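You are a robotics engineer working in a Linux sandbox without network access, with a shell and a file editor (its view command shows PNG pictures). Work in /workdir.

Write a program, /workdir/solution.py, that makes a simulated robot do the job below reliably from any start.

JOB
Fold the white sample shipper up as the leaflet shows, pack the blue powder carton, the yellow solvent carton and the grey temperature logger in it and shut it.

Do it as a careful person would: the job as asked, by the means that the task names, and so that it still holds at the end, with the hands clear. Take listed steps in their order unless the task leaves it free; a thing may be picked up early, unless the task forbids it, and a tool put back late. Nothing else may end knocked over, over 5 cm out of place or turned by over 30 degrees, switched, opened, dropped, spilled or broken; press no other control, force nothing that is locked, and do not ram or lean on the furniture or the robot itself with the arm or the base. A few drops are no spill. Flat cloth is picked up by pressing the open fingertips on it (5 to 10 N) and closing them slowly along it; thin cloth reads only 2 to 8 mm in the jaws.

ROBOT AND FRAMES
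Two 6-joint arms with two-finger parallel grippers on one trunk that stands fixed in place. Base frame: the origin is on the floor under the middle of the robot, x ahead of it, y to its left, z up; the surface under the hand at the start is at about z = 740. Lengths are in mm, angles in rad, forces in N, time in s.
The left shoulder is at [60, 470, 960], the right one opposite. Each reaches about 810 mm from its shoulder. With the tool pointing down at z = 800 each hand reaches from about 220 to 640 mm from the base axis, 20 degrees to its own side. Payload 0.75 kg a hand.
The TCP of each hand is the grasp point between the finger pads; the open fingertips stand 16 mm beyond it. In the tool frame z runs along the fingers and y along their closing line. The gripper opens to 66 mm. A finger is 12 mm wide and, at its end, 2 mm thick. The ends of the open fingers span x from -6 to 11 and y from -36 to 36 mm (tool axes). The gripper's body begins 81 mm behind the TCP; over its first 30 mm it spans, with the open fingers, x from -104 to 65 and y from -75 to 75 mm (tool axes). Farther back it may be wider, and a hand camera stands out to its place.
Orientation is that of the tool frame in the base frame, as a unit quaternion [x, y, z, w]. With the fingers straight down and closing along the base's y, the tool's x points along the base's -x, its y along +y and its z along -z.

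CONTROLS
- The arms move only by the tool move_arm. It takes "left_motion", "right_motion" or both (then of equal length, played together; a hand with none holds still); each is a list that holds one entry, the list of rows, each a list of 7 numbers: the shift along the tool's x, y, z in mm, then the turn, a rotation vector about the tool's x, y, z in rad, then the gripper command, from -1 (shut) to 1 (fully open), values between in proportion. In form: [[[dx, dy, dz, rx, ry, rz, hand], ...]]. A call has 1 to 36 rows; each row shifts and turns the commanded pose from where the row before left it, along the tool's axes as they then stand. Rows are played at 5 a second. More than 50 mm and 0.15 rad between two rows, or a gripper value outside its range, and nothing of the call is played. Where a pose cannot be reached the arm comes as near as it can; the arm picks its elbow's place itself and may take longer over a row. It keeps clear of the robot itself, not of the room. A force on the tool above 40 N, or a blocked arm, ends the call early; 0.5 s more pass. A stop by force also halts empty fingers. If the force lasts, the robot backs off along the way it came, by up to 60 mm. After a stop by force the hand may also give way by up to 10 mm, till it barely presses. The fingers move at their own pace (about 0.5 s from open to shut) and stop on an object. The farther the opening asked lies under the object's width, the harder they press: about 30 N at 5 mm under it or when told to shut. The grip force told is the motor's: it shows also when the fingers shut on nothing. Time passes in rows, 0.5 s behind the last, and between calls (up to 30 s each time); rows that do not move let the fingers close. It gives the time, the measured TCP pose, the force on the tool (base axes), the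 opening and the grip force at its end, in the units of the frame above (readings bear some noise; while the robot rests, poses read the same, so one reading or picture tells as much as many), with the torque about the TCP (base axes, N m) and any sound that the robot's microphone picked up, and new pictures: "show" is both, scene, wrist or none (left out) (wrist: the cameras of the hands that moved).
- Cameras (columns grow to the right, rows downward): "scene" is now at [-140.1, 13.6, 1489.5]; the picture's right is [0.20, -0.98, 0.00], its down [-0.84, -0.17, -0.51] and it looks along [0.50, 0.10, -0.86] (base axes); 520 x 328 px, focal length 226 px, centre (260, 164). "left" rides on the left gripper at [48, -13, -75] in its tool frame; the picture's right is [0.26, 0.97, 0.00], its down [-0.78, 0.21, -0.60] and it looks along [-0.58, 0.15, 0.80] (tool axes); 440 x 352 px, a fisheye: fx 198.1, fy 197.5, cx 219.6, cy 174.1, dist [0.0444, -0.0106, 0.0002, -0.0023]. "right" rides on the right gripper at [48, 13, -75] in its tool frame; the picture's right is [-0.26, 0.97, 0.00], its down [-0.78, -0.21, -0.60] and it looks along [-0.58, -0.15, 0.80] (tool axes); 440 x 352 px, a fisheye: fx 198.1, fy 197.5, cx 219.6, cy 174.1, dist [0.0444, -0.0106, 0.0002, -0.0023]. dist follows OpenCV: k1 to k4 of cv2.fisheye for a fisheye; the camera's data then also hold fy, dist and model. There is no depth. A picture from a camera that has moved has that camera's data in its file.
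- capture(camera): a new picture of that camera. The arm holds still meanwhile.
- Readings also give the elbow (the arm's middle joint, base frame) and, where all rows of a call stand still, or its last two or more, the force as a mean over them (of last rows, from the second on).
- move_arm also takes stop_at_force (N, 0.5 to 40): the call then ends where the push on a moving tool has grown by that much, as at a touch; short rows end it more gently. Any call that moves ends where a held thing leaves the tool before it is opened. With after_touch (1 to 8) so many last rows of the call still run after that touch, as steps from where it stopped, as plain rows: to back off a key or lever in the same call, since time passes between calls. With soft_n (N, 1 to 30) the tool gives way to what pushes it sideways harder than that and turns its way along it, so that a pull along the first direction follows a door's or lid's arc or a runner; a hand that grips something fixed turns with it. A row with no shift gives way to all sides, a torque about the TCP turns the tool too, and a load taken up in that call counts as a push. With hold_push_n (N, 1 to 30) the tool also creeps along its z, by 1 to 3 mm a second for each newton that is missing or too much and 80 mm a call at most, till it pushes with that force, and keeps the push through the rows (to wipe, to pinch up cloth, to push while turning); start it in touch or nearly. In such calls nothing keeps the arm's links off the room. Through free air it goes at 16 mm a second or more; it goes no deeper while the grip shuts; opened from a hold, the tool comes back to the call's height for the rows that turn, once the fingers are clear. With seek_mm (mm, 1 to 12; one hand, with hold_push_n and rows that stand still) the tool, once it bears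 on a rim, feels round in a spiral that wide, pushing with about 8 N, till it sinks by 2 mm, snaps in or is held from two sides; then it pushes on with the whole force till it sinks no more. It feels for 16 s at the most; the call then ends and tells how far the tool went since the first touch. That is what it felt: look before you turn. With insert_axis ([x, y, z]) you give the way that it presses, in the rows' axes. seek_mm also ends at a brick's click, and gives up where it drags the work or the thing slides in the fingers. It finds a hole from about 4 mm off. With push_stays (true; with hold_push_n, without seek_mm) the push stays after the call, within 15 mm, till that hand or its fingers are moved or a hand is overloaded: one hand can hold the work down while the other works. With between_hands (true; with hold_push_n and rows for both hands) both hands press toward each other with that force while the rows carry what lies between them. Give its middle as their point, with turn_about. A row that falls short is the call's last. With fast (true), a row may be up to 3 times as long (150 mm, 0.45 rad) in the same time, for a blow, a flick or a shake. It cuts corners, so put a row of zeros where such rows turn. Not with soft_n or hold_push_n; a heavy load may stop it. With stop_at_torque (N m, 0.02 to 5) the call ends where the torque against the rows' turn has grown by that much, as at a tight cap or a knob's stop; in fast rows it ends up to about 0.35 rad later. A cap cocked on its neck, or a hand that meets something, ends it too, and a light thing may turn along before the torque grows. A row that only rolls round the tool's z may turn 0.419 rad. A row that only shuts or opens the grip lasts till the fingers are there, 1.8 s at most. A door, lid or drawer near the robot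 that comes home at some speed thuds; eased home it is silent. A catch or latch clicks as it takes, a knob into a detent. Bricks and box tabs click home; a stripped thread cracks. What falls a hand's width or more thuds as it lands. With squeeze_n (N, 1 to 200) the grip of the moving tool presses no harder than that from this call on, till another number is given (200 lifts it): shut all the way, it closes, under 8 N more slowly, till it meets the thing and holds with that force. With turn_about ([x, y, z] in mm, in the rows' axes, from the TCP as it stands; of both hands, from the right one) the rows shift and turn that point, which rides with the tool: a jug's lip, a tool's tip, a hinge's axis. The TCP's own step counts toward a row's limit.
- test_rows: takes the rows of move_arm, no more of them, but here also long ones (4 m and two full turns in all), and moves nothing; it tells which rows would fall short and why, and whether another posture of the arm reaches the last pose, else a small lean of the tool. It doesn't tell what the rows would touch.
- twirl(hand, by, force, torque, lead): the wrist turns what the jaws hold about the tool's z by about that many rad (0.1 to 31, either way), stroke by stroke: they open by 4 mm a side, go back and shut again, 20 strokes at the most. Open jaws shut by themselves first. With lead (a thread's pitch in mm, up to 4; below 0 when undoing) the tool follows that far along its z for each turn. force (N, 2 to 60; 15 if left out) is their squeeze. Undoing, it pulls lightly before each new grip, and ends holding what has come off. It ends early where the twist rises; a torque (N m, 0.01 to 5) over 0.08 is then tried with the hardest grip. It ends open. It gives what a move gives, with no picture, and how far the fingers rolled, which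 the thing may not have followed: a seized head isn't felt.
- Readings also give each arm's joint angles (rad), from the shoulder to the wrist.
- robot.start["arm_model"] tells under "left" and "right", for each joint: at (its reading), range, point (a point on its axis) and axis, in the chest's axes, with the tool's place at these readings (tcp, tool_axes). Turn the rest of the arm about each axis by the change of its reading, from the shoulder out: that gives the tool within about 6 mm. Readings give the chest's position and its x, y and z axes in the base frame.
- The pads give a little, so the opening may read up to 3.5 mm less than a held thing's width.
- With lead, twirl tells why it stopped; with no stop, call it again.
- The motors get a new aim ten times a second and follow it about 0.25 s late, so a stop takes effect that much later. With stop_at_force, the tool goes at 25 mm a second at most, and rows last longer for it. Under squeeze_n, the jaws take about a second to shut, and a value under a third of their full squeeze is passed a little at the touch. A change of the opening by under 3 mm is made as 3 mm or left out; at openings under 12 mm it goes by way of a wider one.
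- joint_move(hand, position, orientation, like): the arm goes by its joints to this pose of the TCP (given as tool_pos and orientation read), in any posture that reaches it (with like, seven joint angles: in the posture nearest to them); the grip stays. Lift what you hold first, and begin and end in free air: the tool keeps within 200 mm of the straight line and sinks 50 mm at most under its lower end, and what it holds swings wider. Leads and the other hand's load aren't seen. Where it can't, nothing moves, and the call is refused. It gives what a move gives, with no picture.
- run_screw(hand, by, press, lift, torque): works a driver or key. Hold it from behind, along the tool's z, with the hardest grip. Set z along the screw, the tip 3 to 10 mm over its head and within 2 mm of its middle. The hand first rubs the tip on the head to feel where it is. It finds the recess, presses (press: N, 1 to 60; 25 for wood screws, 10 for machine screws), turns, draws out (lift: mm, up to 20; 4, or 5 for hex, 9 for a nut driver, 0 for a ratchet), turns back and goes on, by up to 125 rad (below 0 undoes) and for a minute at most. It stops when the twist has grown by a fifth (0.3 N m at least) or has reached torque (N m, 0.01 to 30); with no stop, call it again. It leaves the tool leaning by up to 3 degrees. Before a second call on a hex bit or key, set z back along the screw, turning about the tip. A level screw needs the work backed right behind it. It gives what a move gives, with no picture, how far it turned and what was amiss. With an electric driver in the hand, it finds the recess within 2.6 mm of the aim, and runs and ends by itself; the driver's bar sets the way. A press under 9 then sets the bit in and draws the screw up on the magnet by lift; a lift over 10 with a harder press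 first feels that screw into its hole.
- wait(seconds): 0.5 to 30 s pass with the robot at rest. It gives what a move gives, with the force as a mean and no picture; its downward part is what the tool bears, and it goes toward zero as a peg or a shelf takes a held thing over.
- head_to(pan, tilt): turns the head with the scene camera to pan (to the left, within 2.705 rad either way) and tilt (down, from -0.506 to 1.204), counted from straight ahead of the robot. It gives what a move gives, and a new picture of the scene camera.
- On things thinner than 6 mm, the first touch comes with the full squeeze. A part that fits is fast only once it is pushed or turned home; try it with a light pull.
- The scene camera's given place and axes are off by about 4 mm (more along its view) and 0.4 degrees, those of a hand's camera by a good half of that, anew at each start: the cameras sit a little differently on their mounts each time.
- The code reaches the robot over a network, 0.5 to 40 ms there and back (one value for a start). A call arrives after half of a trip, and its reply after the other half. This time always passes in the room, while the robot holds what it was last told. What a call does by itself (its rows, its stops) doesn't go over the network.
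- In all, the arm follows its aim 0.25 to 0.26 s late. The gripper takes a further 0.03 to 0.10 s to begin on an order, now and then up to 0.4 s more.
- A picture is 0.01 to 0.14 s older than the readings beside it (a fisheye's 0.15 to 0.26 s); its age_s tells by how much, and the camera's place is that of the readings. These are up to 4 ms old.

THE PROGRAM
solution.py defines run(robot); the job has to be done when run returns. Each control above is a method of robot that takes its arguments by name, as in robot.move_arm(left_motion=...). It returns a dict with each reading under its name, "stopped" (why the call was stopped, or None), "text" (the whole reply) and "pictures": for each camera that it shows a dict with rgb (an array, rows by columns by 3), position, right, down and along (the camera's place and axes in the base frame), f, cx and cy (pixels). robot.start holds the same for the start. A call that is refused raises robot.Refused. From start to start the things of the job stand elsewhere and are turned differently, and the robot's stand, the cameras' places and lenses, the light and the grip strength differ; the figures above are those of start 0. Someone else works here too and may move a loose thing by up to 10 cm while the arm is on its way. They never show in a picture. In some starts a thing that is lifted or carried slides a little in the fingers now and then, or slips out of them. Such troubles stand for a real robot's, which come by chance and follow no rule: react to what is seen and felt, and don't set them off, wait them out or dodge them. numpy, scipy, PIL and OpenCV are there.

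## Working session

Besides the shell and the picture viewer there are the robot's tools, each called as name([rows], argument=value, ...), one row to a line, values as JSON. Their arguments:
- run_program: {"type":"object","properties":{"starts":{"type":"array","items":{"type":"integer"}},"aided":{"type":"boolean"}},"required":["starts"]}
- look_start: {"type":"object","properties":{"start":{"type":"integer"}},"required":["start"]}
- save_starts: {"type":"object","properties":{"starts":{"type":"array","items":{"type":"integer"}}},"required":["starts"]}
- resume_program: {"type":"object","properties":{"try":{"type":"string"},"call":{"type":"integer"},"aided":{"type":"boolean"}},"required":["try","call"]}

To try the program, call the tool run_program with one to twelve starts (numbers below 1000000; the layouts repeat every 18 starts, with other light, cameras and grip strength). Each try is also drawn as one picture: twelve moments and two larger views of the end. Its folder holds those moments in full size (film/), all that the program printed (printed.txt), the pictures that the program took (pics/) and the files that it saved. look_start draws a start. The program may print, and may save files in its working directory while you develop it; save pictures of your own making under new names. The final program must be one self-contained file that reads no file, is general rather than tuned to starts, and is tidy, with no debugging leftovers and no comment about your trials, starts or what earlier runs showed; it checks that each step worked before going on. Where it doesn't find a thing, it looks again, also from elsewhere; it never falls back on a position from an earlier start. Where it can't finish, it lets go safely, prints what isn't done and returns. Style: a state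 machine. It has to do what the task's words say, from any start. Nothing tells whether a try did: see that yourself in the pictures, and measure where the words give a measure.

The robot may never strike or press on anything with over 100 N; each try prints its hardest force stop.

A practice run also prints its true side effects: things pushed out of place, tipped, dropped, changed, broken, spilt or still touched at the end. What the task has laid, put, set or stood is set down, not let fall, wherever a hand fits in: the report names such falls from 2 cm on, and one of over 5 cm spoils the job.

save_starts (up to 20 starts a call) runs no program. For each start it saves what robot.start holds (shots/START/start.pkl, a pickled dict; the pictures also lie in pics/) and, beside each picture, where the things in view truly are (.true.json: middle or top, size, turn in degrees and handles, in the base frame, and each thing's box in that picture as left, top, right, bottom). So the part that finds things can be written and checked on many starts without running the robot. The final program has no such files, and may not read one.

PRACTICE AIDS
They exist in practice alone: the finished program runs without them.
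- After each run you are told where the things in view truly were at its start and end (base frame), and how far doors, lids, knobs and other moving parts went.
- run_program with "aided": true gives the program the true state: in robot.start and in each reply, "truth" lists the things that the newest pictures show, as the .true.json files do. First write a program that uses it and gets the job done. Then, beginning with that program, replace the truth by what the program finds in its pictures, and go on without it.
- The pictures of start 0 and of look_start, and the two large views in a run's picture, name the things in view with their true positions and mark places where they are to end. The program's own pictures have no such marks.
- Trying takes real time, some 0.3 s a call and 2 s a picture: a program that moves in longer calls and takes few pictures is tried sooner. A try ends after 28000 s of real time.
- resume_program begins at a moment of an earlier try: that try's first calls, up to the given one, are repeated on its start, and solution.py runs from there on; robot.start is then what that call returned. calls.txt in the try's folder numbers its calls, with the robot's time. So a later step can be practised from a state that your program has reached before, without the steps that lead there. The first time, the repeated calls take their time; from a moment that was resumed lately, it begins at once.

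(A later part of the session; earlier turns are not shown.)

```bash
cd /workdir && cat fin/c_arm.py fin/d_cell.py
```

```text
# ---------------------------------------------------------------------------- the arms

OPEN = 66.0
TIP = np.array([5.0, 0.0, 16.0])
PLATE_EDGE, PLATE_TOP = 185.0, 832.0
NO_FORCE = np.zeros(3)
ROWS_PER_CALL = 36


class Setback(Exception):
    """A step has not worked."""


class Unreachable(Setback):
    """A planned motion is beyond the arm, or its way is not free."""


def pointing(heading, lean=(0, 0)):
    """Fingers down, the tool's x toward the heading, and the wrist leaning toward x and y."""
    return rot([-lean[1], lean[0], 0]) @ rz(heading) @ np.diag([1.0, -1.0, -1.0])


def tips_at(point, R, beside=0):
    """The tool pose that has the fingertips' middle, or a spot beside it on the closing line, at a point."""
    return Pose(np.asarray(point) - R @ (TIP + [0, beside, 0]), R)


def steps_to(first, last, step):
    """Evenly spaced values that lead from the first to the last, without the first."""
    return np.linspace(first, last, max(1, int(np.ceil(abs(last - first) / step))) + 1)[1:]


def cuboid(xs, ys, zs):
    return np.array(list(itertools.product(xs, ys, zs)), float)


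@functools.lru_cache(maxsize=None)
def hand_shape(width):
    """The gripper in its tool frame: the faces of its convex parts, and points all over them."""
    finger = np.vstack([cuboid((0, 10), (0, 2), (16,)), cuboid((-26, 28), (0, 28), (-55,)),
                        cuboid((-22, 20), (4, 26), (-80,))]) + [0, width / 2, 0]
    parts = [finger, finger * [1, -1, 1],
             cuboid((-18, 15), (-75, 75), (-103, -80)), cuboid((-35, 22), (-28, 28), (-215, -95)),
             cuboid((-104, -35), (-22, 22), (-142, -97)), cuboid((15, 64), (-24, 24), (-96, -70))]
    between = np.array([a + (b - a) * k / 8 for part in parts for a, b in itertools.combinations(part, 2)
                        for k in range(1, 8)])
    between = between[np.unique((between / 14).round(), axis=0, return_index=True)[1]]
    return [np.unique(ConvexHull(part).equations.round(4), axis=0) for part in parts], np.vstack(parts + [between])


class Arm:
    """One arm's planned state, and the commands that get its soft, sticky joints there.

    Joint angles are kept as they would read; `offsets` lead from them to the true angles.
    """

    STIFFNESS = np.array([146, 250, 230, 60, 100, 10.4]) * RAD
    SAG = np.array([0, 0.19, 0.12, 1.0, 0.4, 0])
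    DRY_FRICTION = np.array([0.13, 0.38, 0.36, 0.1, 0.2, 0.1])
    LOAD_FRICTION = np.array([0, 0.105, 0, 0, 0, 0])

    def __init__(self, side):
        self.side, self.sign = side, SIGN[side]
        self.offsets, self.slip = np.zeros(6), np.zeros(6)
        self.q = self.command = None
        self.width, self.force = OPEN, NO_FORCE
        self.rest = Pose((290, -450 * self.sign, 1000), pointing(180))

    def path(self):
        return Path(self)

    def pose_at(self, q):
        return forward(self.side, q + self.offsets)

    def solve(self, pose):
        q = inverse(self.side, pose)
        if q is None or (q - self.offsets < JOINT_LOW).any() or (q - self.offsets > JOINT_HIGH).any():
            raise Unreachable(f'the {self.side} arm does not reach {pose.p.round()}')
        return q - self.offsets

    def jacobian(self, q, point=TIP):
        """How a point of the tool moves, and how the tool turns, with each joint (per radian)."""
        tool, axes, origins = chain(self.side, q + self.offsets)
        return np.vstack([np.cross(axes, tool @ point - origins).T, axes.T])

    def points(self):
        """Points all over the hand and the forearm."""
        tool, _, origins = chain(self.side, self.q + self.offsets)
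        forearm = np.linspace(origins[2], origins[3], 15)[:, None] + cuboid(*[(-22, 22)] * 3)
        return np.vstack([tool @ hand_shape(2 * round(self.width / 2))[1], forearm.reshape(-1, 3)])

    def clearance(self, q, width, points):
        """The gap between the hand or forearm and these points, the robot's plate or the table."""
        tool, _, origins = chain(self.side, q + self.offsets)
        faces, own = hand_shape(2 * round(width / 2))
        placed = tool @ own
        gaps = [np.maximum(placed[:, 0] - PLATE_EDGE, placed[:, 2] - PLATE_TOP).min() + 10,
                placed[own[:, 2] < -50, 2].min() - TABLE]
        local = tool.inverse() @ points
        local = local[np.linalg.norm(local - [0, 0, -100], axis=1) < 190]
        gaps += [(local @ part[:, :3].T + part[:, 3]).max(1).min(initial=60) for part in faces]
        way = unit(origins[3] - origins[2])
        nearest = origins[2] + np.clip((points - origins[2]) @ way, 0, FOREARM)[:, None] * way
        return min(*gaps, np.linalg.norm(points - nearest, axis=1).min(initial=100) - 35)

    def aim(self, q, force, lead):
        """The pose to command so that the arm stands at q and its fingertips exert the force."""
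        self.slip = np.clip(self.slip + lead + (q - self.q) / 0.1, -1, 1)
        self.q, self.force = q, force
        tool, axes, origins = chain(self.side, q)
        masses = ((1, origins[1:3].mean(0), 0.8), (2, origins[2:4].mean(0), 0.7), (5, origins[3] + tool.R[:, 2] * 70, 0.9))
        weight = sum(np.cross(axes, centre - origins)[:, 2] * (np.arange(6) <= link) * mass
                     for link, centre, mass in masses) * -9.81e-3
        push = force @ self.jacobian(q)[:3] / 1000
        friction = self.slip * (self.DRY_FRICTION + self.LOAD_FRICTION * abs(weight - push))
        return forward(self.side, q - self.SAG * weight + push / self.STIFFNESS + friction)

    def row(self, target, width):
        step = self.command.inverse() @ target
        self.command, self.width = target, width
        return [float(value) for value in (*step.p, *rotvec(step.R) * RAD, 2 * width / OPEN - 1)]


class Path:
    """A motion of one arm, built up row by row: joint angles, opening and force at the fingertips."""

    def __init__(self, arm):
        self.arm, self.q, self.width, self.force = arm, arm.q, arm.width, arm.force
        self.steps = []

    @property
    def pose(self):
        return self.arm.pose_at(self.q)

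    def _add(self, q, lead=0):
        self.q = q
        self.steps.append((q, self.width, self.force, lead))

    def to(self, pose, force=None):
        """One row to a pose close by."""
        q = self.arm.solve(pose)
        if abs(q - self.q).max() > 60:
            raise Unreachable(f'the {self.arm.side} wrist would flip over')
        self.force = self.force if force is None else np.array(force, float)
        self._add(q)
        return self

    def line(self, pose, step=25, force=None):
        start, first = self.pose, self.force
        shift, turn = start.distance(pose)
        for part in steps_to(0, 1, 1 / max(shift / step, turn / min(6.3, 0.57 * step), 1)):
            self.to(start.toward(pose, part), None if force is None else first + (force - first) * part)
        return self

    def by(self, shift, step=25):
        return self.line(self.pose.shifted(shift), step)

    def back(self, distance):
        """Withdraw along the fingers."""
        return self.by(-distance * self.pose.R[:, 2])

    def swing(self, pose):
        """Go to a pose by the joints."""
        start, goal = self.q, self.arm.solve(pose)
        poses = [self.arm.pose_at(q) for q in np.linspace(start, goal, 9)]
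        pace = (np.array([a.distance(b) for a, b in zip(poses, poses[1:])]) / [40, 7.8]).max()
        for part in steps_to(0, 1, 1 / max(8 * pace, 1)):
            self._add(start + (goal - start) * part)
        return self

    def grip(self, width, rows=0):
        self.width = width
        return self.pause(rows)

    def press(self, force, rows=3):
        for value in np.linspace(self.force, force, rows + 1)[1:]:
            self.force = value
            self._add(self.q)
        return self

    def ease(self, way, rows):
        """Take up the joints' friction for a motion that will set off this way."""
        lead = np.sign(np.linalg.solve(self.arm.jacobian(self.q), [*way, 0, 0, 0]).round(5)) * 2 / rows
        for _ in range(rows):
            self._add(self.q, lead)
        return self

    def pause(self, rows):
        for _ in range(rows):
            self._add(self.q)
        return self

    def gaps(self, points):
        return np.array([self.arm.clearance(q, width, points) for q, width, _, _ in self.steps])


class Rig:
    """Plays paths on the robot and keeps its newest readings."""

    def __init__(self, robot):
        self.robot, self.reply, self.clicks = robot, robot.start, 0
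        self.left, self.right = self.arms = Arm('left'), Arm('right')

    def call(self, name, **arguments):
        try:
            reply = getattr(self.robot, name)(**arguments)
        except self.robot.Refused as refusal:
            raise Unreachable(str(refusal)) from None
        self.reply = {**self.reply, **reply}
        self.clicks += sum(line.count('click') for line in reply['text'].splitlines() if line.startswith('heard'))
        return reply

    def joints(self, arm):
        return np.delete(self.reply[arm.side + '_joint angles'], 2) / RAD

    def tool(self, arm):
        """Where the tool truly is, by the readings."""
        return arm.pose_at(self.joints(arm))

    def opening(self, arm):
        return self.reply[arm.side + '_width']

    def settle(self, arm, pose):
        """Go to a pose in free air by the robot's own planner, which makes the commanded pose known."""
        like = np.insert(arm.solve(pose), 2, 0) * RAD
        self.call('joint_move', hand=arm.side, position=pose.p.tolist(),
                  orientation=Rotation.from_matrix(pose.R).as_quat().tolist(), like=like.tolist())
        arm.command, arm.q, arm.force, arm.slip = pose, self.joints(arm), NO_FORCE, np.zeros(6)

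    def regain(self, arm, width):
        """After a move that ended early: set the opening, draw back from wherever the hand is, and settle."""
        tool, grip = read_tool(self.reply, arm.side), 2 * width / OPEN - 1
        away = unit(tool.R[2] - UP) * 15 * (tool.p[2] < TABLE + 190)
        rows = [[0, 0, 0, 0, 0, 0, grip]] * 4 + [[*away.tolist(), 0, 0, 0, grip]] * 5
        self.call('move_arm', squeeze_n=200, **{arm.side + '_motion': [rows]})
        arm.width = width
        try:
            self.settle(arm, read_tool(self.reply, arm.side).shifted(12 * UP))
        except Unreachable:
            self.settle(arm, arm.rest)

    def set_down(self, arm):
        """Lower what a hand holds until it touches."""
        tool = read_tool(self.reply, arm.side)
        rows = [[*(-5 * tool.R[2]).tolist(), 0, 0, 0, -1]] * int(np.clip((tool.p[2] - TABLE - 20) / 5, 1, ROWS_PER_CALL))
        self.call('move_arm', stop_at_force=15, **{arm.side + '_motion': [rows]})

    def play(self, *paths, show='none', **options):
        length = max(len(path.steps) for path in paths)
        motions = {path.arm.side + '_motion': [] for path in paths}
        for steps in zip(*(path.pause(length - len(path.steps)).steps for path in paths)):
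            moves = [(path.arm, path.arm.command, path.arm.aim(q, force, lead), width)
                     for path, (q, width, force, lead) in zip(paths, steps)]
            pieces = int((np.array([start.distance(end) for _, start, end, _ in moves]) / [49, 8.5]).max()) + 1
            for (arm, start, end, width), rows in zip(moves, motions.values()):
                rows += [arm.row(start.toward(end, (k + 1) / pieces), width) for k in range(pieces)]
        while rows:
            part = {name: [rows[:ROWS_PER_CALL]] for name, rows in motions.items()}
            for rows in motions.values():
                del rows[:ROWS_PER_CALL]
            reply = self.call('move_arm', show='none' if rows else show, **options, **part)
            short = [line for line in reply['text'].splitlines() if 'out of reach' in line]
            if reply['stopped'] or short:
                raise Setback(f"a move ended early: {reply['stopped'] or short[0]}")
        return reply

    def wait(self, seconds):
        self.call('wait', seconds=seconds)
# ---------------------------------------------------------------------------- looking and moving about

HEAD_PANS, HEAD_TILT = (0.1, -0.3, 0.5), 0.9
POSE_KEYS = ('x', 'y', 'yaw')


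def sweep(*hinges):
    """Guesses that take these hinges through all their angles."""
    return [dict(zip(hinges, angles)) for angles in itertools.product(range(0, 91, 10), repeat=len(hinges))]


class Workcell:
    """What is known of the things on the table, and the looks and moves that all steps share."""

    def __init__(self, robot):
        self.rig = Rig(robot)
        self.left, self.right = self.rig.arms
        self.eyes = Eyes(robot.start)
        self.box = Body('shipper', SHIPPER, CARD)
        self.items = {}
        self.table = None

    def views(self, reply):
        return {camera: self.eyes.view(camera, picture) for camera, picture in reply['pictures'].items()}

    def look(self, *paths):
        """Play the paths, let the arms come to rest and take pictures."""
        length = max(len(path.steps) for path in paths) + 3
        return self.views(self.rig.play(*(path.pause(length - len(path.steps)) for path in paths), show='both'))

    def overview(self, pan=HEAD_PANS[0]):
        return self.views(self.rig.call('head_to', pan=pan, tilt=HEAD_TILT))['scene']

    def vantage_views(self):
        """Views of the table from one place after another."""
        for pan in HEAD_PANS:
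            yield self.overview(pan)
        for arm, x in itertools.product(self.rig.arms[::-1], (300, 450)):
            place = Pose((x, -270 * arm.sign, 960), pointing(110 * -arm.sign))
            view = self.look(self.route(arm, place))[arm.side]
            self.withdraw()
            yield view

    def best_fit(self, views, guesses):
        """Fit the shipper to the views from the likeliest guesses at some of its hinges, and keep the best fit.

        The first guess stands unless another is clearly better. Gives the numbers of edge points
        that speak for the result and against it.
        """
        views, trials = list(views.values()), []
        agreement = lambda box, guess=None: np.sum([Outline(view, box, guess).agreement(view) for view in views], 0)
        others = guesses[1:]
        if len(others) > 3:
            others = sorted(others, key=lambda guess: agreement(self.box, guess) @ [-1, 1])[:3]
        for guess in [guesses[0], *others]:
            box = self.box.copy()
            box.loosen(('x', 'y'), 4)
            box.loosen(['yaw'], 2)
            box.loosen(box.hinges, 0.5)
            box.expect(guess, 6)
            matched, against = self.eyes.fit(box, views), agreement(box)[1]
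            trials.append((matched - 2 * against - 8 * bool(trials), matched, against, box))
        _, matched, against, self.box = max(trials, key=lambda trial: trial[0])
        return matched, against

    def track(self, views, guesses=({},)):
        """Follow the shipper in new views, which have to bear it out."""
        before = self.box
        matched, against = self.best_fit(views, guesses)
        if matched < 25 or against > 6 + matched / 12:
            self.box = before
            raise Setback('the shipper is not as it was expected')

    def find_box(self, view, reach, turn):
        """Search for the shipper within a reach and a turn of where it was expected."""
        found = search(view, self.box, self.box['yaw'] + np.arange(-turn, turn + 1, 5), grid(reach, 6))
        if not found or found[0][0] < 10:
            raise Setback('the shipper is not to be seen')
        self.box.expect(dict(zip(POSE_KEYS, found[0][1:])), 6)
        self.best_fit({view.camera: view}, [{}])

    def inspect(self, *groups):
        """Look at the shipper with every camera, and choose afresh from each group of guesses."""
        views = {}
        for arm in self.rig.arms:
            for pose in self.viewpoints(arm, 1):
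                views[arm.side] = self.look(self.route(arm, pose, OPEN))[arm.side]
                self.withdraw()
        views['scene'] = self.overview()
        for guesses in groups:
            self.best_fit(views, [{hinge: self.box[hinge] for hinge in guesses[0]}, *guesses])
        self.track(views)

    def find_items(self, names):
        """Find these items on the table, looking from elsewhere for those that do not show."""
        missing, others = list(names), [self.box]
        for view in self.vantage_views():
            for name in list(missing):
                item = make_item(name)
                if find_item(view, item, self.table, others):
                    self.items[name] = item
                    others.append(item)
                    missing.remove(name)
            if not missing:
                return
        raise Setback(f'the {missing[0]} is not to be seen')

    def tray_round(self, item):
        """The pose of the tray if the item is in it, else None."""
        inside = (abs(self.box.pose.inverse() @ item.pose.p)[:2] < [85, 58]).all()
        return self.box.pose if inside and self.box['front wall'] > 60 else None

    def viewpoints(self, arm, count):
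        """Poses, as unlike each other as can be, from which a hand's camera sees the blank."""
        middle, mount = self.box.pose @ BLANK_MIDDLE, self.eyes.mounts[arm.side]
        home, obstacles, options = bearing(shoulder(arm.side) - middle), self.obstacles(arm), []
        leans = [(0, 0)] + [25 * level(home + turn)[:2] for turn in (-90, 0, 90, 180)]
        for distance, turn, lean in itertools.product((230, 310, 400, 480), range(-105, 106, 35), leans):
            R = pointing(home + turn, lean)
            pose = Pose(middle - R @ (mount.R[:, 2] * distance + mount.p), R)
            try:
                q = arm.solve(pose)
            except Unreachable:
                continue
            if pose.p[2] > TABLE + 90 and arm.clearance(q, OPEN, obstacles) > 40:
                options.append((distance, q, pose))
        options = [option for option in options if option[0] <= options[min(len(options) - 1, 30)][0]]
        chosen = options[:1]
        while len(chosen) < min(count, len(options)):
            chosen.append(max(options, key=lambda option: min(
                np.linalg.norm((option[1] - other[1]) * [3, 2, 2, 1, 1, 0.5]) for other in chosen)))
        return [pose for _, _, pose in sorted(chosen, key=lambda option: option[1][5])]

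    def calibrate(self, count):
        """Learn the errors of joints and cameras from views of the flat blank."""
        views = []
        for arm in self.rig.arms:
            for pose in self.viewpoints(arm, count):
                reply = self.rig.play(self.route(arm, pose, OPEN).pause(3), show='wrist')
                views.append(self.views(reply)[arm.side])
            self.withdraw()
        before, scene = self.box.pose, self.overview()
        self.track({'scene': scene})
        if max(self.box.pose.distance(before)) > 5:
            raise Setback('the blank has moved')
        views = [view for view in views if align(view, self.box)]
        self.box.expect({key: self.box[key] for key in POSE_KEYS}, 20)
        self.eyes.fit(self.box, [scene] + views, (14, 10, 6, 3, 2, 2), learn=True)
        self.take_offsets()

    def take_offsets(self):
        for arm in self.rig.arms:
            arm.offsets = self.eyes.joint_offsets(arm.side)

    def feel(self, arm, height, beside=0):
        """Learn from a fingertip that rests on a surface of known height."""
        tool, corners = self.rig.tool(arm), cuboid((0, 10), (beside - 1, beside + 1), (16,))
        lowest = corners[(tool @ corners)[:, 2].argmin()]
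        miss = TABLE + height - (tool @ lowest)[2]
        if abs(miss) < 10:
            self.eyes.learn_height(arm.side, arm.jacobian(self.rig.joints(arm), lowest)[2] * RAD, miss)
            self.take_offsets()

    def obstacles(self, arm, besides=None):
        other = self.left if arm is self.right else self.right
        things = [item.points() for name, item in self.items.items() if name != besides]
        raised = self.box.points()
        return np.vstack([other.points(), self.table.wall, raised[raised[:, 2] > TABLE + 6], *things])

    def route(self, arm, goal, width=None):
        """A free path through the air."""
        start, obstacles, best = arm.path().pose, self.obstacles(arm), (0, None)
        width = arm.width if width is None else width
        detours = [[], [goal.shifted(60 * UP)], [start.shifted(60 * UP)], [start.shifted(60 * UP), goal.shifted(60 * UP)],
                   [Pose(goal @ [0, 0, -70], goal.R)], [start.shifted(130 * UP), goal.shifted(130 * UP)],
                   [arm.rest], [start.shifted(60 * UP), arm.rest, Pose(goal @ [0, 0, -70], goal.R)]]
        at_ends = min(arm.clearance(q, width, obstacles) for q in (arm.q, arm.solve(goal)))
        for detour in detours:
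            path = arm.path().grip(width)
            try:
                for pose in detour + [goal]:
                    path.swing(pose)
            except Unreachable:
                continue
            gap = path.gaps(obstacles).min()
            if gap >= min(20, at_ends - 1):
                return path
            best = max(best, (gap, path), key=lambda entry: entry[0])
        if best[1] is None:
            raise Unreachable(f'the {arm.side} hand has no free way to {goal.p.round()}')
        return best[1]

    def withdraw(self):
        """Take both hands to their places of rest."""
        away = [arm for arm in self.rig.arms if max(arm.path().pose.distance(arm.rest)) > 30]
        if away:
            self.rig.play(*(self.route(arm, arm.rest) for arm in away))

    def over(self, point, heading, lean=(0, 0), beside=0):
        """A pose with the fingers down, given in the box frame."""
        return self.box.pose @ tips_at(point, pointing(heading, lean), beside)

    def hold_down(self, arm, spot, heading, lean, push=20):
        """Press the card on the table with the shut fingertips."""
        at = lambda height: self.over((*spot, height), heading, lean)
        self.track(self.look(self.route(arm, at(70), 0)))
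        self.rig.play(arm.path().line(at(15)).line(at(CARD), 6).press(-push * UP), squeeze_n=200)

    def lift_off(self, *arms):
        self.rig.play(*(arm.path().press(NO_FORCE, 2).back(60) for arm in arms))
```

```bash
cd /workdir && cat fin/e_ops.py harness.py dry2.py
```

```text
# ---------------------------------------------------------------------------- handling card and items

SPRING_BACK = 0.6
SETTING_TIME = 8
RIM_Y, RIM_Z = -55.6, 46.0


class SideWall:
    """Raises a side wall off the table, with the outer finger of an open hand on its far edge.

    The edge is too thin to get under, so the finger first grips it by friction and lifts it as far
    as it will go. That leaves a gap, and the next pass takes the wall all the way over.
    """

    LENGTH, WIDTH, SQUEEZE, CREASE_TORQUE, Y = 43.5, 46, 4, 100, 15

    def __init__(self, cell, arm):
        self.cell, self.rig, self.arm = cell, cell.rig, arm
        self.panel, self.floor = arm.side + ' side', 0.0

    def finger(self, out, up, width=WIDTH, lean=8):
        """The pose with the outer fingertip so far out from the crease and above the table."""
        sign = self.arm.sign
        return self.cell.over((sign * (86.5 + out), self.Y, self.floor + up), -90, (sign * lean, 0), -sign * width / 2)

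    def force(self, angle, inward, around):
        """A force along the wall toward its crease, and round the crease."""
        out = self.arm.sign * level(self.cell.box['yaw'])
        return around * (UP * cos(angle) - out * sin(angle)) - inward * (out * cos(angle) + UP * sin(angle))

    def tip(self):
        """How far out and how high the outer fingertip is."""
        spot = self.rig.tool(self.arm) @ (TIP - [0, self.arm.sign * self.rig.opening(self.arm) / 2, 0])
        x, _, z = self.cell.box.pose.inverse() @ spot
        return abs(x) - 86.5, z

    def bite(self):
        """Set the finger on the table and close it against the edge."""
        edge = self.LENGTH * cos(self.cell.box[self.panel])
        path = self.arm.path().grip(self.WIDTH).line(self.finger(edge + 7, 12)).line(self.finger(edge + 7, -1), 4)
        self.rig.play(path.press(-2 * UP, 2), squeeze_n=200)
        self.cell.feel(self.arm, 0, -self.arm.sign * (self.WIDTH / 2 + 1))
        self.floor = self.tip()[1]
        path = self.arm.path().grip(0).line(self.finger(edge + 1, 0), 2, self.force(0, 2 * self.SQUEEZE, -2.5))
        self.rig.play(path.pause(2), squeeze_n=self.SQUEEZE)

    def lift(self):
        path = self.arm.path().ease(UP, 3)
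        for angle in (1, 3, 7, 13, 21, 30, 38, 45):
            around = self.CREASE_TORQUE / self.LENGTH * min(1, angle / 8) * max(0, 1 - angle / 40)
            path.line(self.finger(self.LENGTH * cos(angle), self.LENGTH * sin(angle)),
                      force=self.force(0, 2 * self.SQUEEZE, around))
        self.rig.play(path.pause(8))
        self.rig.play(self.arm.path().grip(OPEN).press(NO_FORCE, 2), squeeze_n=200)

    def turn_over(self, top=136):
        start, out = self.cell.box[self.panel], self.tip()[0]
        width, gap = min(self.rig.opening(self.arm) - 1, 50), self.LENGTH * sin(start)
        radius = min(np.hypot(out, gap), self.LENGTH + 2) - 1
        path = self.arm.path().grip(width).line(self.finger(out, 0, width), force=self.force(0, 4, -1)).ease(UP, 2)
        for angle in (start + 2, start + 6, *steps_to(start + 6, max(78, start + 8), 8)):
            pose = self.finger(radius * cos(angle), radius * sin(angle) - gap, width, np.interp(angle, (25, 70), (8, 25)))
            path.line(pose, force=self.force(angle, 4 * max(0, 1 - angle / 50), self.CREASE_TORQUE / self.LENGTH))
        radius = self.LENGTH - 10
        behind = lambda angle: self.finger(radius * cos(angle), radius * sin(angle) + 1.5 - 1.5 * cos(angle), 20, 25)
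        path.grip(20).line(behind(84), 6)
        for angle in steps_to(84, top, 7):
            path.line(behind(angle), force=self.force(angle, 0, self.CREASE_TORQUE / radius))
        self.rig.play(path, squeeze_n=200)
        self.rig.wait(SETTING_TIME)
        path, rest = self.arm.path(), SPRING_BACK * top
        for angle in steps_to(top, rest - 20, 14):
            path.line(behind(angle), force=self.force(angle, 0, self.CREASE_TORQUE / radius * max(0, angle - rest) / (top - rest)))
        self.rig.play(path)

    def work(self):
        """Make passes until the wall stands."""
        hover = lambda: self.finger(self.LENGTH + 7, 55)
        self.cell.track(self.cell.look(self.cell.route(self.arm, hover(), self.WIDTH)))
        for _ in range(7):
            if self.cell.box[self.panel] > 70:
                return
            self.bite()
            if self.cell.box[self.panel] < 5:
                self.lift()
                angles = (0, 12, 28)
            else:
                self.turn_over()
                angles = (80, 50, 25, 5)
            views = self.cell.look(self.arm.path().grip(self.WIDTH).line(hover()))
            self.cell.track(views, [{self.panel: angle} for angle in angles])
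        raise Setback(f'the {self.panel} stays down')


class Pinch:
    """A grip on a panel by its faces: where, which way the fingers point on the blank, and which is on top."""

    def __init__(self, cell, arm, panel, spot, way, flip, depth=0):
        self.cell, self.arm, self.panel, self.depth = cell, arm, panel, depth
        axes = np.array([np.cross(UP * flip, level(way)), UP * flip, level(way)]).T
        self.grip = tips_at((*spot, CARD / 2) + depth * level(way), axes)

    def pose(self, changes=None):
        return self.cell.box.frames(changes)[self.panel] @ self.grip

    def check(self):
        if not 0.8 < self.cell.rig.opening(self.arm) < 5:
            raise Setback(f'the {self.panel} is not between the fingers')

    def take(self, width, posture=None, carried=None):
        """Slide the open fingers over the panel and shut them.

        `posture` gives angles to which the fingers bring some hinges as they shut, and `carried` is
        how the box is held off the table.
        """
        cell, arm, moved = self.cell, self.arm, carried or Pose()
        astride = lambda back: moved @ Pose(self.pose().p, self.pose(posture).R) @ Pose((0, 0, -back))
        route = cell.route(arm, astride(45 + self.depth), width)
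        if carried:
            cell.rig.play(route)
        else:
            cell.track(cell.look(route))
        path = arm.path().line(astride(0), 12).grip(0).line(moved @ self.pose(posture), 4)
        cell.rig.play(path.pause(4), squeeze_n=200)
        cell.box.expect(posture or {}, 3)
        self.check()

    def release(self):
        """Open, draw back and look."""
        return self.cell.look(self.arm.path().grip(20, 3).back(45 + self.depth))

    def fold(self, top, posture):
        """Bend the panel far over till its crease has set, and let it go at its new rest."""
        cell, path = self.cell, self.arm.path()
        start, rest = cell.box[self.panel], SPRING_BACK * top
        path.line(self.pose(posture), 6)
        for angle in steps_to(start, top, 6):
            path.line(self.pose({**posture, self.panel: angle}))
        cell.rig.play(path)
        cell.rig.wait(SETTING_TIME)
        self.check()
        path = self.arm.path()
        for angle in steps_to(top, rest - 4, 6):
            path.line(self.pose({**posture, self.panel: angle}))
        cell.rig.play(path)
        cell.box.expect({self.panel: rest - 2}, 3)
        cell.box.loosen(posture, 4)
        cell.track(self.release(), [{self.panel: angle} for angle in (rest - 2, rest - 30, start)])


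class Carry:
    """Takes an item by its long faces and sets it down at the first of some goals that can be reached."""

    LEANS = (0, 15, -15, 30, -30, 40, -40, 50, -50)

    def __init__(self, cell, arm, item, goals, height):
        self.cell, self.arm, self.item, self.height = cell, arm, item, height
        self.obstacles, self.across = cell.obstacles(arm, item.name), ITEM_SIZES[item.name][1]
        depth = min(12, item.thickness - 12)
        for lean, self.width, heading in itertools.product(self.LEANS, (60, 46), (0, 180)):
            self.grip = tips_at((-10 * sin(lean), 0, depth + 5 * abs(sin(lean))), pointing(heading, (lean, 0)))
            if self.possible(self.descent):
                for self.goal in goals:
                    if self.possible(lambda path: self.retreat(self.transfer(path))):
                        return
        raise Unreachable(f'the {arm.side} hand cannot move the {item.name}')

    def hover(self):
        return self.item.pose @ self.grip @ Pose((0, 0, -60))

    def possible(self, plan):
        try:
            path = self.arm.path().swing(self.hover())
            del path.steps[:]
            return plan(path).gaps(self.obstacles).min() > 0.5
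        except Unreachable:
            return False

    def descent(self, path):
        return path.grip(self.width).line(self.hover()).line(self.item.pose @ self.grip, 14).pause(1)

    def transfer(self, path):
        above = lambda pose: Pose((*pose.p[:2], TABLE + self.height), pose.R) @ self.grip
        path.grip(self.across + 5).line(above(self.item.pose), 16).line(above(self.goal), 30)
        return path.line(self.goal @ self.grip, 12).pause(1)

    def retreat(self, path):
        return path.grip(self.across + 5, 3).back(60)

    def gripped(self):
        return abs(self.cell.rig.opening(self.arm) + 1.5 - self.across) < 5

    def run(self):
        cell, rig, arm, item = self.cell, self.cell.rig, self.arm, self.item
        view, yaw = cell.look(cell.route(arm, self.hover(), self.width))[arm.side], item['yaw']
        if match_item(view, item, 21, cell.tray_round(item)) < 0.35:
            raise Setback(f'the {item.name} is not where it was')
        item.state['yaw'] = yaw + wrap(item['yaw'] - yaw, 180)
        rig.play(self.descent(arm.path()).grip(0, 5), squeeze_n=200)
        if not self.gripped():
            raise Setback(f'the {item.name} is not between the fingers')
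        path = self.transfer(arm.path())
        path.steps = [(q, 0, force, lead) for q, _, force, lead in path.steps]
        try:
            rig.play(path)
        except Setback:
            if self.gripped():
                rig.set_down(arm)
            raise
        if not self.gripped():
            raise Setback(f'the {item.name} has slipped out')
        item.put(self.goal)
        return cell.look(self.retreat(arm.path()))
# ---- practice harness: snapshots, truth against estimates
import pickle, sys, time, traceback
np.set_printoptions(precision=1, suppress=True, linewidth=250, legacy='1.25')
SHORT={'left side':'LS','right side':'RS','left front ear':'LFE','right front ear':'RFE','left back ear':'LBE','right back ear':'RBE','front wall':'FW','wall top':'WT','inner wall':'IW','back wall':'BW','lid':'LID','flap':'FL','left wing':'LW','right wing':'RW'}
TRUE_NAMES={'lid flap':'flap','left lid wing':'left wing','right lid wing':'right wing'}
ITEM_TRUE={'logger':'grey temperature logger','blue carton':'blue powder carton','yellow carton':'yellow solvent carton'}
H=dict(calls=0,truth={},off=np.zeros(2),t0=time.time())
_print=print
def print(*a,loud=False):
    with open('log.txt','a') as f: _print(*a,file=f)
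    t=' '.join(map(str,a))
    if OPT.get('loud') or any(k in t for k in('Setback','SETBACK','END','Not done','heard')): _print(t[:230])
def where(n=2):
    f=sys._getframe(2);out=[]
    while f:
        if f.f_code.co_name[0] not in '<_' and f.f_code.co_name not in('run','look','step','track','play'): out.append(f.f_code.co_name)
        f=f.f_back
    return '.'.join(out[:n][::-1])
_call=Rig.call
def _c(self,name,**kw):
    w=where(3);shown=name=='move_arm' and any(s in w for s in OPT.get('show',()))
    if shown: kw['show']='both'
    H['calls']+=1;r=_call(self,name,**kw)
    for t in r.get('truth',[]): H['truth'][t['name']]=t
    for c,p in r.get('pictures',{}).items():
        pickle.dump({**p,'rgb':cv2.imencode('.png',p['rgb'])[1]},open(f"c{H['calls']}_{c}.pic",'wb'))
    H.setdefault('ring',[]);H['last_reply']={k:v for k,v in r.items() if k not in('pictures','truth')}
    with open('replies.pkl','ab') as f: pickle.dump((H['calls'],name,w,kw,H['last_reply'],r.get('truth')),f)
    for l in r['text'].splitlines():
        if l.startswith('heard'): print(H['calls'],where(),l)
    if shown:
        b=H['job'].box.pose;A=true_angles();last=H.setdefault('last',{});ch={SHORT[n]:round(a) for n,a in A.items() if n in SHORT and abs(a-last.get(n,0))>1.5};last.update({n:a for n,a in A.items() if n in SHORT and SHORT[n] in ch})
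        t=H['truth'].get('white sample shipper',{})
        print(H['calls'],' >',where(2),*[f"{a.side[0]} {b.inverse()@(self.tool(a)@TIP)} F{(b.R.T@self.reply[a.side+'_contact_force']).round()} w{self.opening(a)}" for a in self.arms if a.side+'_motion' in kw],*[f'{v:.0f}' for v in (*t.get('centre',[]),t.get('yaw',0),t.get('tilt',0))],*[f'{k}{v}' for k,v in ch.items()])
    return r
Rig.call=_c
def true_angles():
    return {TRUE_NAMES.get(n[21:],n[21:]):t['now'] for n,t in H['truth'].items() if 'now' in t and n.startswith('white sample shipper')}
def report(cell,full=False):
    b=cell.box;t=H['truth'].get('white sample shipper')
    if t is None: return f"est {b['x']:.0f} {b['y']:.0f} {b['yaw']:.0f} "+' '.join(f'{SHORT[k]}{b[k]:.0f}' for k in SHORT if abs(b[k])>3)
    A=true_angles();last=H.setdefault('last',{});out=[]
    for k,a in A.items():
        if k in SHORT and (abs(a-last.get(k,0))>2.5 or abs(b[k]-a)>4 or full and abs(a)>3): out.append(f'{SHORT[k]}{a:.0f}({b[k]-a:+.0f})');last[k]=a
    z='' if t['centre'][2]<743 and not t['tilt'] else f" z{t['centre'][2]:.0f} tilt{t['tilt']}"
    return f"at {t['centre'][0]:.0f} {t['centre'][1]:.0f} {t['yaw']:.0f}{z} err {b['x']-t['centre'][0]:.0f} {b['y']-t['centre'][1]:.0f} {wrap(b['yaw']-t['yaw']):.0f} "+' '.join(out)
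_fit=Eyes.fit
def _f(self,body,views,*a,**k):
    n=_fit(self,body,views,*a,**k);H.setdefault('fits',[]).append(f"{n}-{sum(Outline(v,body).agreement(v)[1] for v in views):.0f}");return n
Eyes.fit=_f
_track=Workcell.best_fit
def _t(self,views,*a,**k):
    H['fits']=[]
    try: return _track(self,views,*a,**k)
    finally: print(H['calls'],where(),' '.join(H['fits']),report(self))
Workcell.best_fit=_t
_cal=Workcell.calibrate
def _k(self,n):
    _cal(self,n);print(H['calls'],'cal',H['fits'][-1],report(self),self.left.offsets,self.right.offsets)
Workcell.calibrate=_k
_learn=Eyes.learn_height
def _l(self,side,slopes,miss): print(H['calls'],where(),side,'miss %.1f'%miss);_learn(self,side,slopes,miss)
Eyes.learn_height=_l
def item_err(it):
    t=H['truth'].get(ITEM_TRUE[it.name])
    return f"{it.name[:4]} {it['x']:.0f} {it['y']:.0f} {it['yaw']:.0f}"+(f" (err {it['x']-t['centre'][0]:.0f} {it['y']-t['centre'][1]:.0f} {wrap(it['yaw']-t['yaw'],180):.0f}{' TILT %d'%t['tilt'] if t['tilt'] else ''})" if t else '')
_items=Workcell.find_items
def _i(self,names):
    _items(self,names);print(H['calls'],'items',*[item_err(self.items[n]) for n in names])
Workcell.find_items=_i
_match=match_item
def match_item(view,item,reach,*a):
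    s=_match(view,item,reach,*a)
    if where(1) not in('find_item',) and view.camera!='scene': print(H['calls'],'match %.2f'%s,item_err(item))
    return s
_play=Rig.play
def _p(self,*paths,**k):
    global ROWS_PER_CALL
    ROWS_PER_CALL=OPT.get('split',36) if any(s in where(3) for s in OPT.get('show',())) else 36
    return _play(self,*paths,**k)
Rig.play=_p
class _Pk(pickle.Pickler):
    def persistent_id(s,o):
        if o is H['robot']: return 'robot'
        if isinstance(o,type) and globals().get(o.__name__) is o: return o.__name__
class _Un(pickle.Unpickler):
    def persistent_load(s,k): return H['robot'] if k=='robot' else globals()[k]
class Halt(Exception): pass
def _state(name):
    f=getattr(Job,name)
    def step(self):
        self.rig.reply={k:v for k,v in self.rig.reply.items() if k!='pictures'}
        _Pk(open(f"snap{H['calls']}.pkl",'wb')).dump((self,{k:H[k] for k in('calls','truth')}))
        print(f"== {H['calls']} {self.state.name} t={self.rig.reply['time_s']:.0f} real={time.time()-H['t0']:.0f}")
        if self.state.name in OPT.get('stop',''): raise Halt
        try: return f(self)
        except Setback as e:
            print(H['calls'],'SETBACK',[(x.name,x.lineno) for x in traceback.extract_tb(e.__traceback__)[1:] if x.name[0]!='_'][:4]);H['sb']=H.get('sb',0)+1
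            if H['sb']>OPT.get('setbacks',4): print(e);raise Halt
            raise
    setattr(Job,name,step)
for _n in 'survey calibrate_arms clear place sides front_ears back_ears front_wall lock lid tucks pack shut check'.split(): _state(_n)
def run(robot):
    H['robot']=robot
    if OPT.get('resume'):
        job,h=_Un(open('/workdir/runs/'+OPT['resume']+'.pkl','rb')).load();H.update(h)
    else: job=Job(robot)
    H['job']=job
    if OPT.get('pre'): exec(OPT['pre'])
    try: job.run()
    except Halt: print('halted')
    print('END',f"t={job.rig.reply['time_s']:.0f} real={time.time()-H['t0']:.0f}",report(job,True))
"""dry run of fin/ against a fake robot: reach and clearance margins per step.  usage: dry2.py [x of P1] [seed for offsets]"""
import sys,inspect,pickle,glob
for f in sorted(glob.glob('fin/[a-f]_*.py')): exec(compile(open(f).read(),f,'exec'))
np.set_printoptions(precision=1,suppress=True,linewidth=200,legacy='1.25')
class Fake:
    Refused=KeyError
    start=pickle.load(open('shots/2/start.pkl','rb'))
M={}
def caller():
    names=[];f=sys._getframe(2)
    while f: names.append(f.f_code.co_name);f=f.f_back
    names=[n for n in names if n not in('play2','worst','trial')]
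    names=[n for n in names if n not in('<genexpr>','<module>','look','<lambda>','main')]
    return '.'.join(names[::-1][:3])
def play(self,*paths,show='none',**o):
    n=max(len(p.steps) for p in paths);key=caller();m=M.setdefault(key,dict(rows=0));m['rows']+=n
    def put(k,v): m[k]=min(m.get(k,999),v)
    B=J.box.points();B=B[B[:,2]>747]
    for steps in zip(*(p.pause(n-len(p.steps)).steps for p in paths)):
        for p,(q,w,f,l) in zip(paths,steps):
            a=p.arm;a.q,a.width,a.force=q,w,f;s=a.side[0]
            for j in (1,2,4,5): put(f'{s}q{j+1}',min(q[j]-JOINT_LOW[j],JOINT_HIGH[j]-q[j])*(2 if j!=1 else 4)+10)
            T=a.pose_at(q);faces,own=hand_shape(2*round(w/2));P=T@own
            put(s+'plate',np.maximum(P[:,0]-PLATE_EDGE,P[:,2]-PLATE_TOP).min());put(s+'low',P[own[:,2]<-50,2].min()-TABLE)
            L=T.inverse()@B
            put(s+'box',min((L@E[:,:3].T+E[:,3]).max(1).min(initial=99) for E in faces[2:]))
            if J.items and 'pack' not in key: put(s+'item',min(((T.inverse()@np.vstack([i.points() for i in J.items.values()]))@E[:,:3].T+E[:,3]).max(1).min() for E in faces))
        a,b=self.arms;T=a.pose_at(a.q);L=T.inverse()@b.points()
        put('hands',min((L@E[:,:3].T+E[:,3]).max(1).min() for E in hand_shape(2*round(a.width/2))[0]))
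    return dict(pictures={})
def play2(self,*p,**k): self.clicks+=1;return play(self,*p,**k)
Rig.play=play2
Rig.wait=lambda s,t:None
Rig.tool=lambda s,a:a.pose_at(a.q)
def opening(s,a):
    return {'check':2,'gripped':31,'tip':46,'turn_over':46}.get(sys._getframe(1).f_code.co_name,8.5)
Rig.opening=opening
def track(s,views,guesses=({},),slack=4):
    g=list(guesses);k=list(g[0])
    if k: s.box.expect(g[-1] if len(g)==3 and ('side' in k[0] or 'front wall' in k) else g[0],1)
    if 'ears' not in caller() and 'fold' in caller() and 'back wall' in s.box.state: s.box.state['back wall']=42
    if NOISE and not s.holding_tray and caller().endswith('stroke'):
        for k,d in (('x',5),('y',5),('yaw',3)): s.box.state[k]+=rng.uniform(-d,d)
Workcell.track=track
Workcell.look=lambda s,*p:(s.rig.play(*(q.pause(3) for q in p)),collections.defaultdict(int))[1]
Workcell.find_box=Workcell.feel=Workcell.find_items=lambda *a:None
Workcell.overview=lambda *a:None
Workcell.calibrate=lambda s,n:None
match_item=lambda *a:1
Workcell.inspect=lambda *a:None
def main(back=590,seed=0,first='slide',quiet=False):
    global J,NOISE,rng
    NOISE=seed>0;rng=np.random.default_rng(seed);M.clear()
    J=Job(Fake());J.rig.clicks=2
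    for a in J.rig.arms: a.offsets=rng.normal(size=6)*NOISE;a.q=a.solve(a.rest)
    J.table=type('T',(),dict(back=back,wall=cuboid([back],range(20,500,10),range(740,1000,20)),margin=lambda s,p:99))()
    J.box.expect(dict(x=431,y=225,yaw=100),1)
    for k,n in enumerate(SLOTS): J.items[n]=make_item(n);J.items[n].state.update(x=310+80*k,y=-244)
    try:
        for f in (J.place,J.sides,J.front_ears,J.back_ears,J.front_wall,J.lock,J.lid,J.tucks,J.tucks,J.tucks,J.pack,J.pack,J.pack,J.shut): f()
    except Setback as e:
        import traceback;print('FAILED',e,[(f.name,f.lineno) for f in traceback.extract_tb(e.__traceback__)[2:6]])
    for k,m in M.items():
        low={a:round(v) for a,v in m.items() if a!='rows' and v<(12 if quiet else 25)}
        if low or not quiet: print(k,m['rows'],low)
    print('rows',sum(m['rows'] for m in M.values()))
if __name__=='__main__': main(*map(int,sys.argv[1:3]),quiet=len(sys.argv)>3)
```

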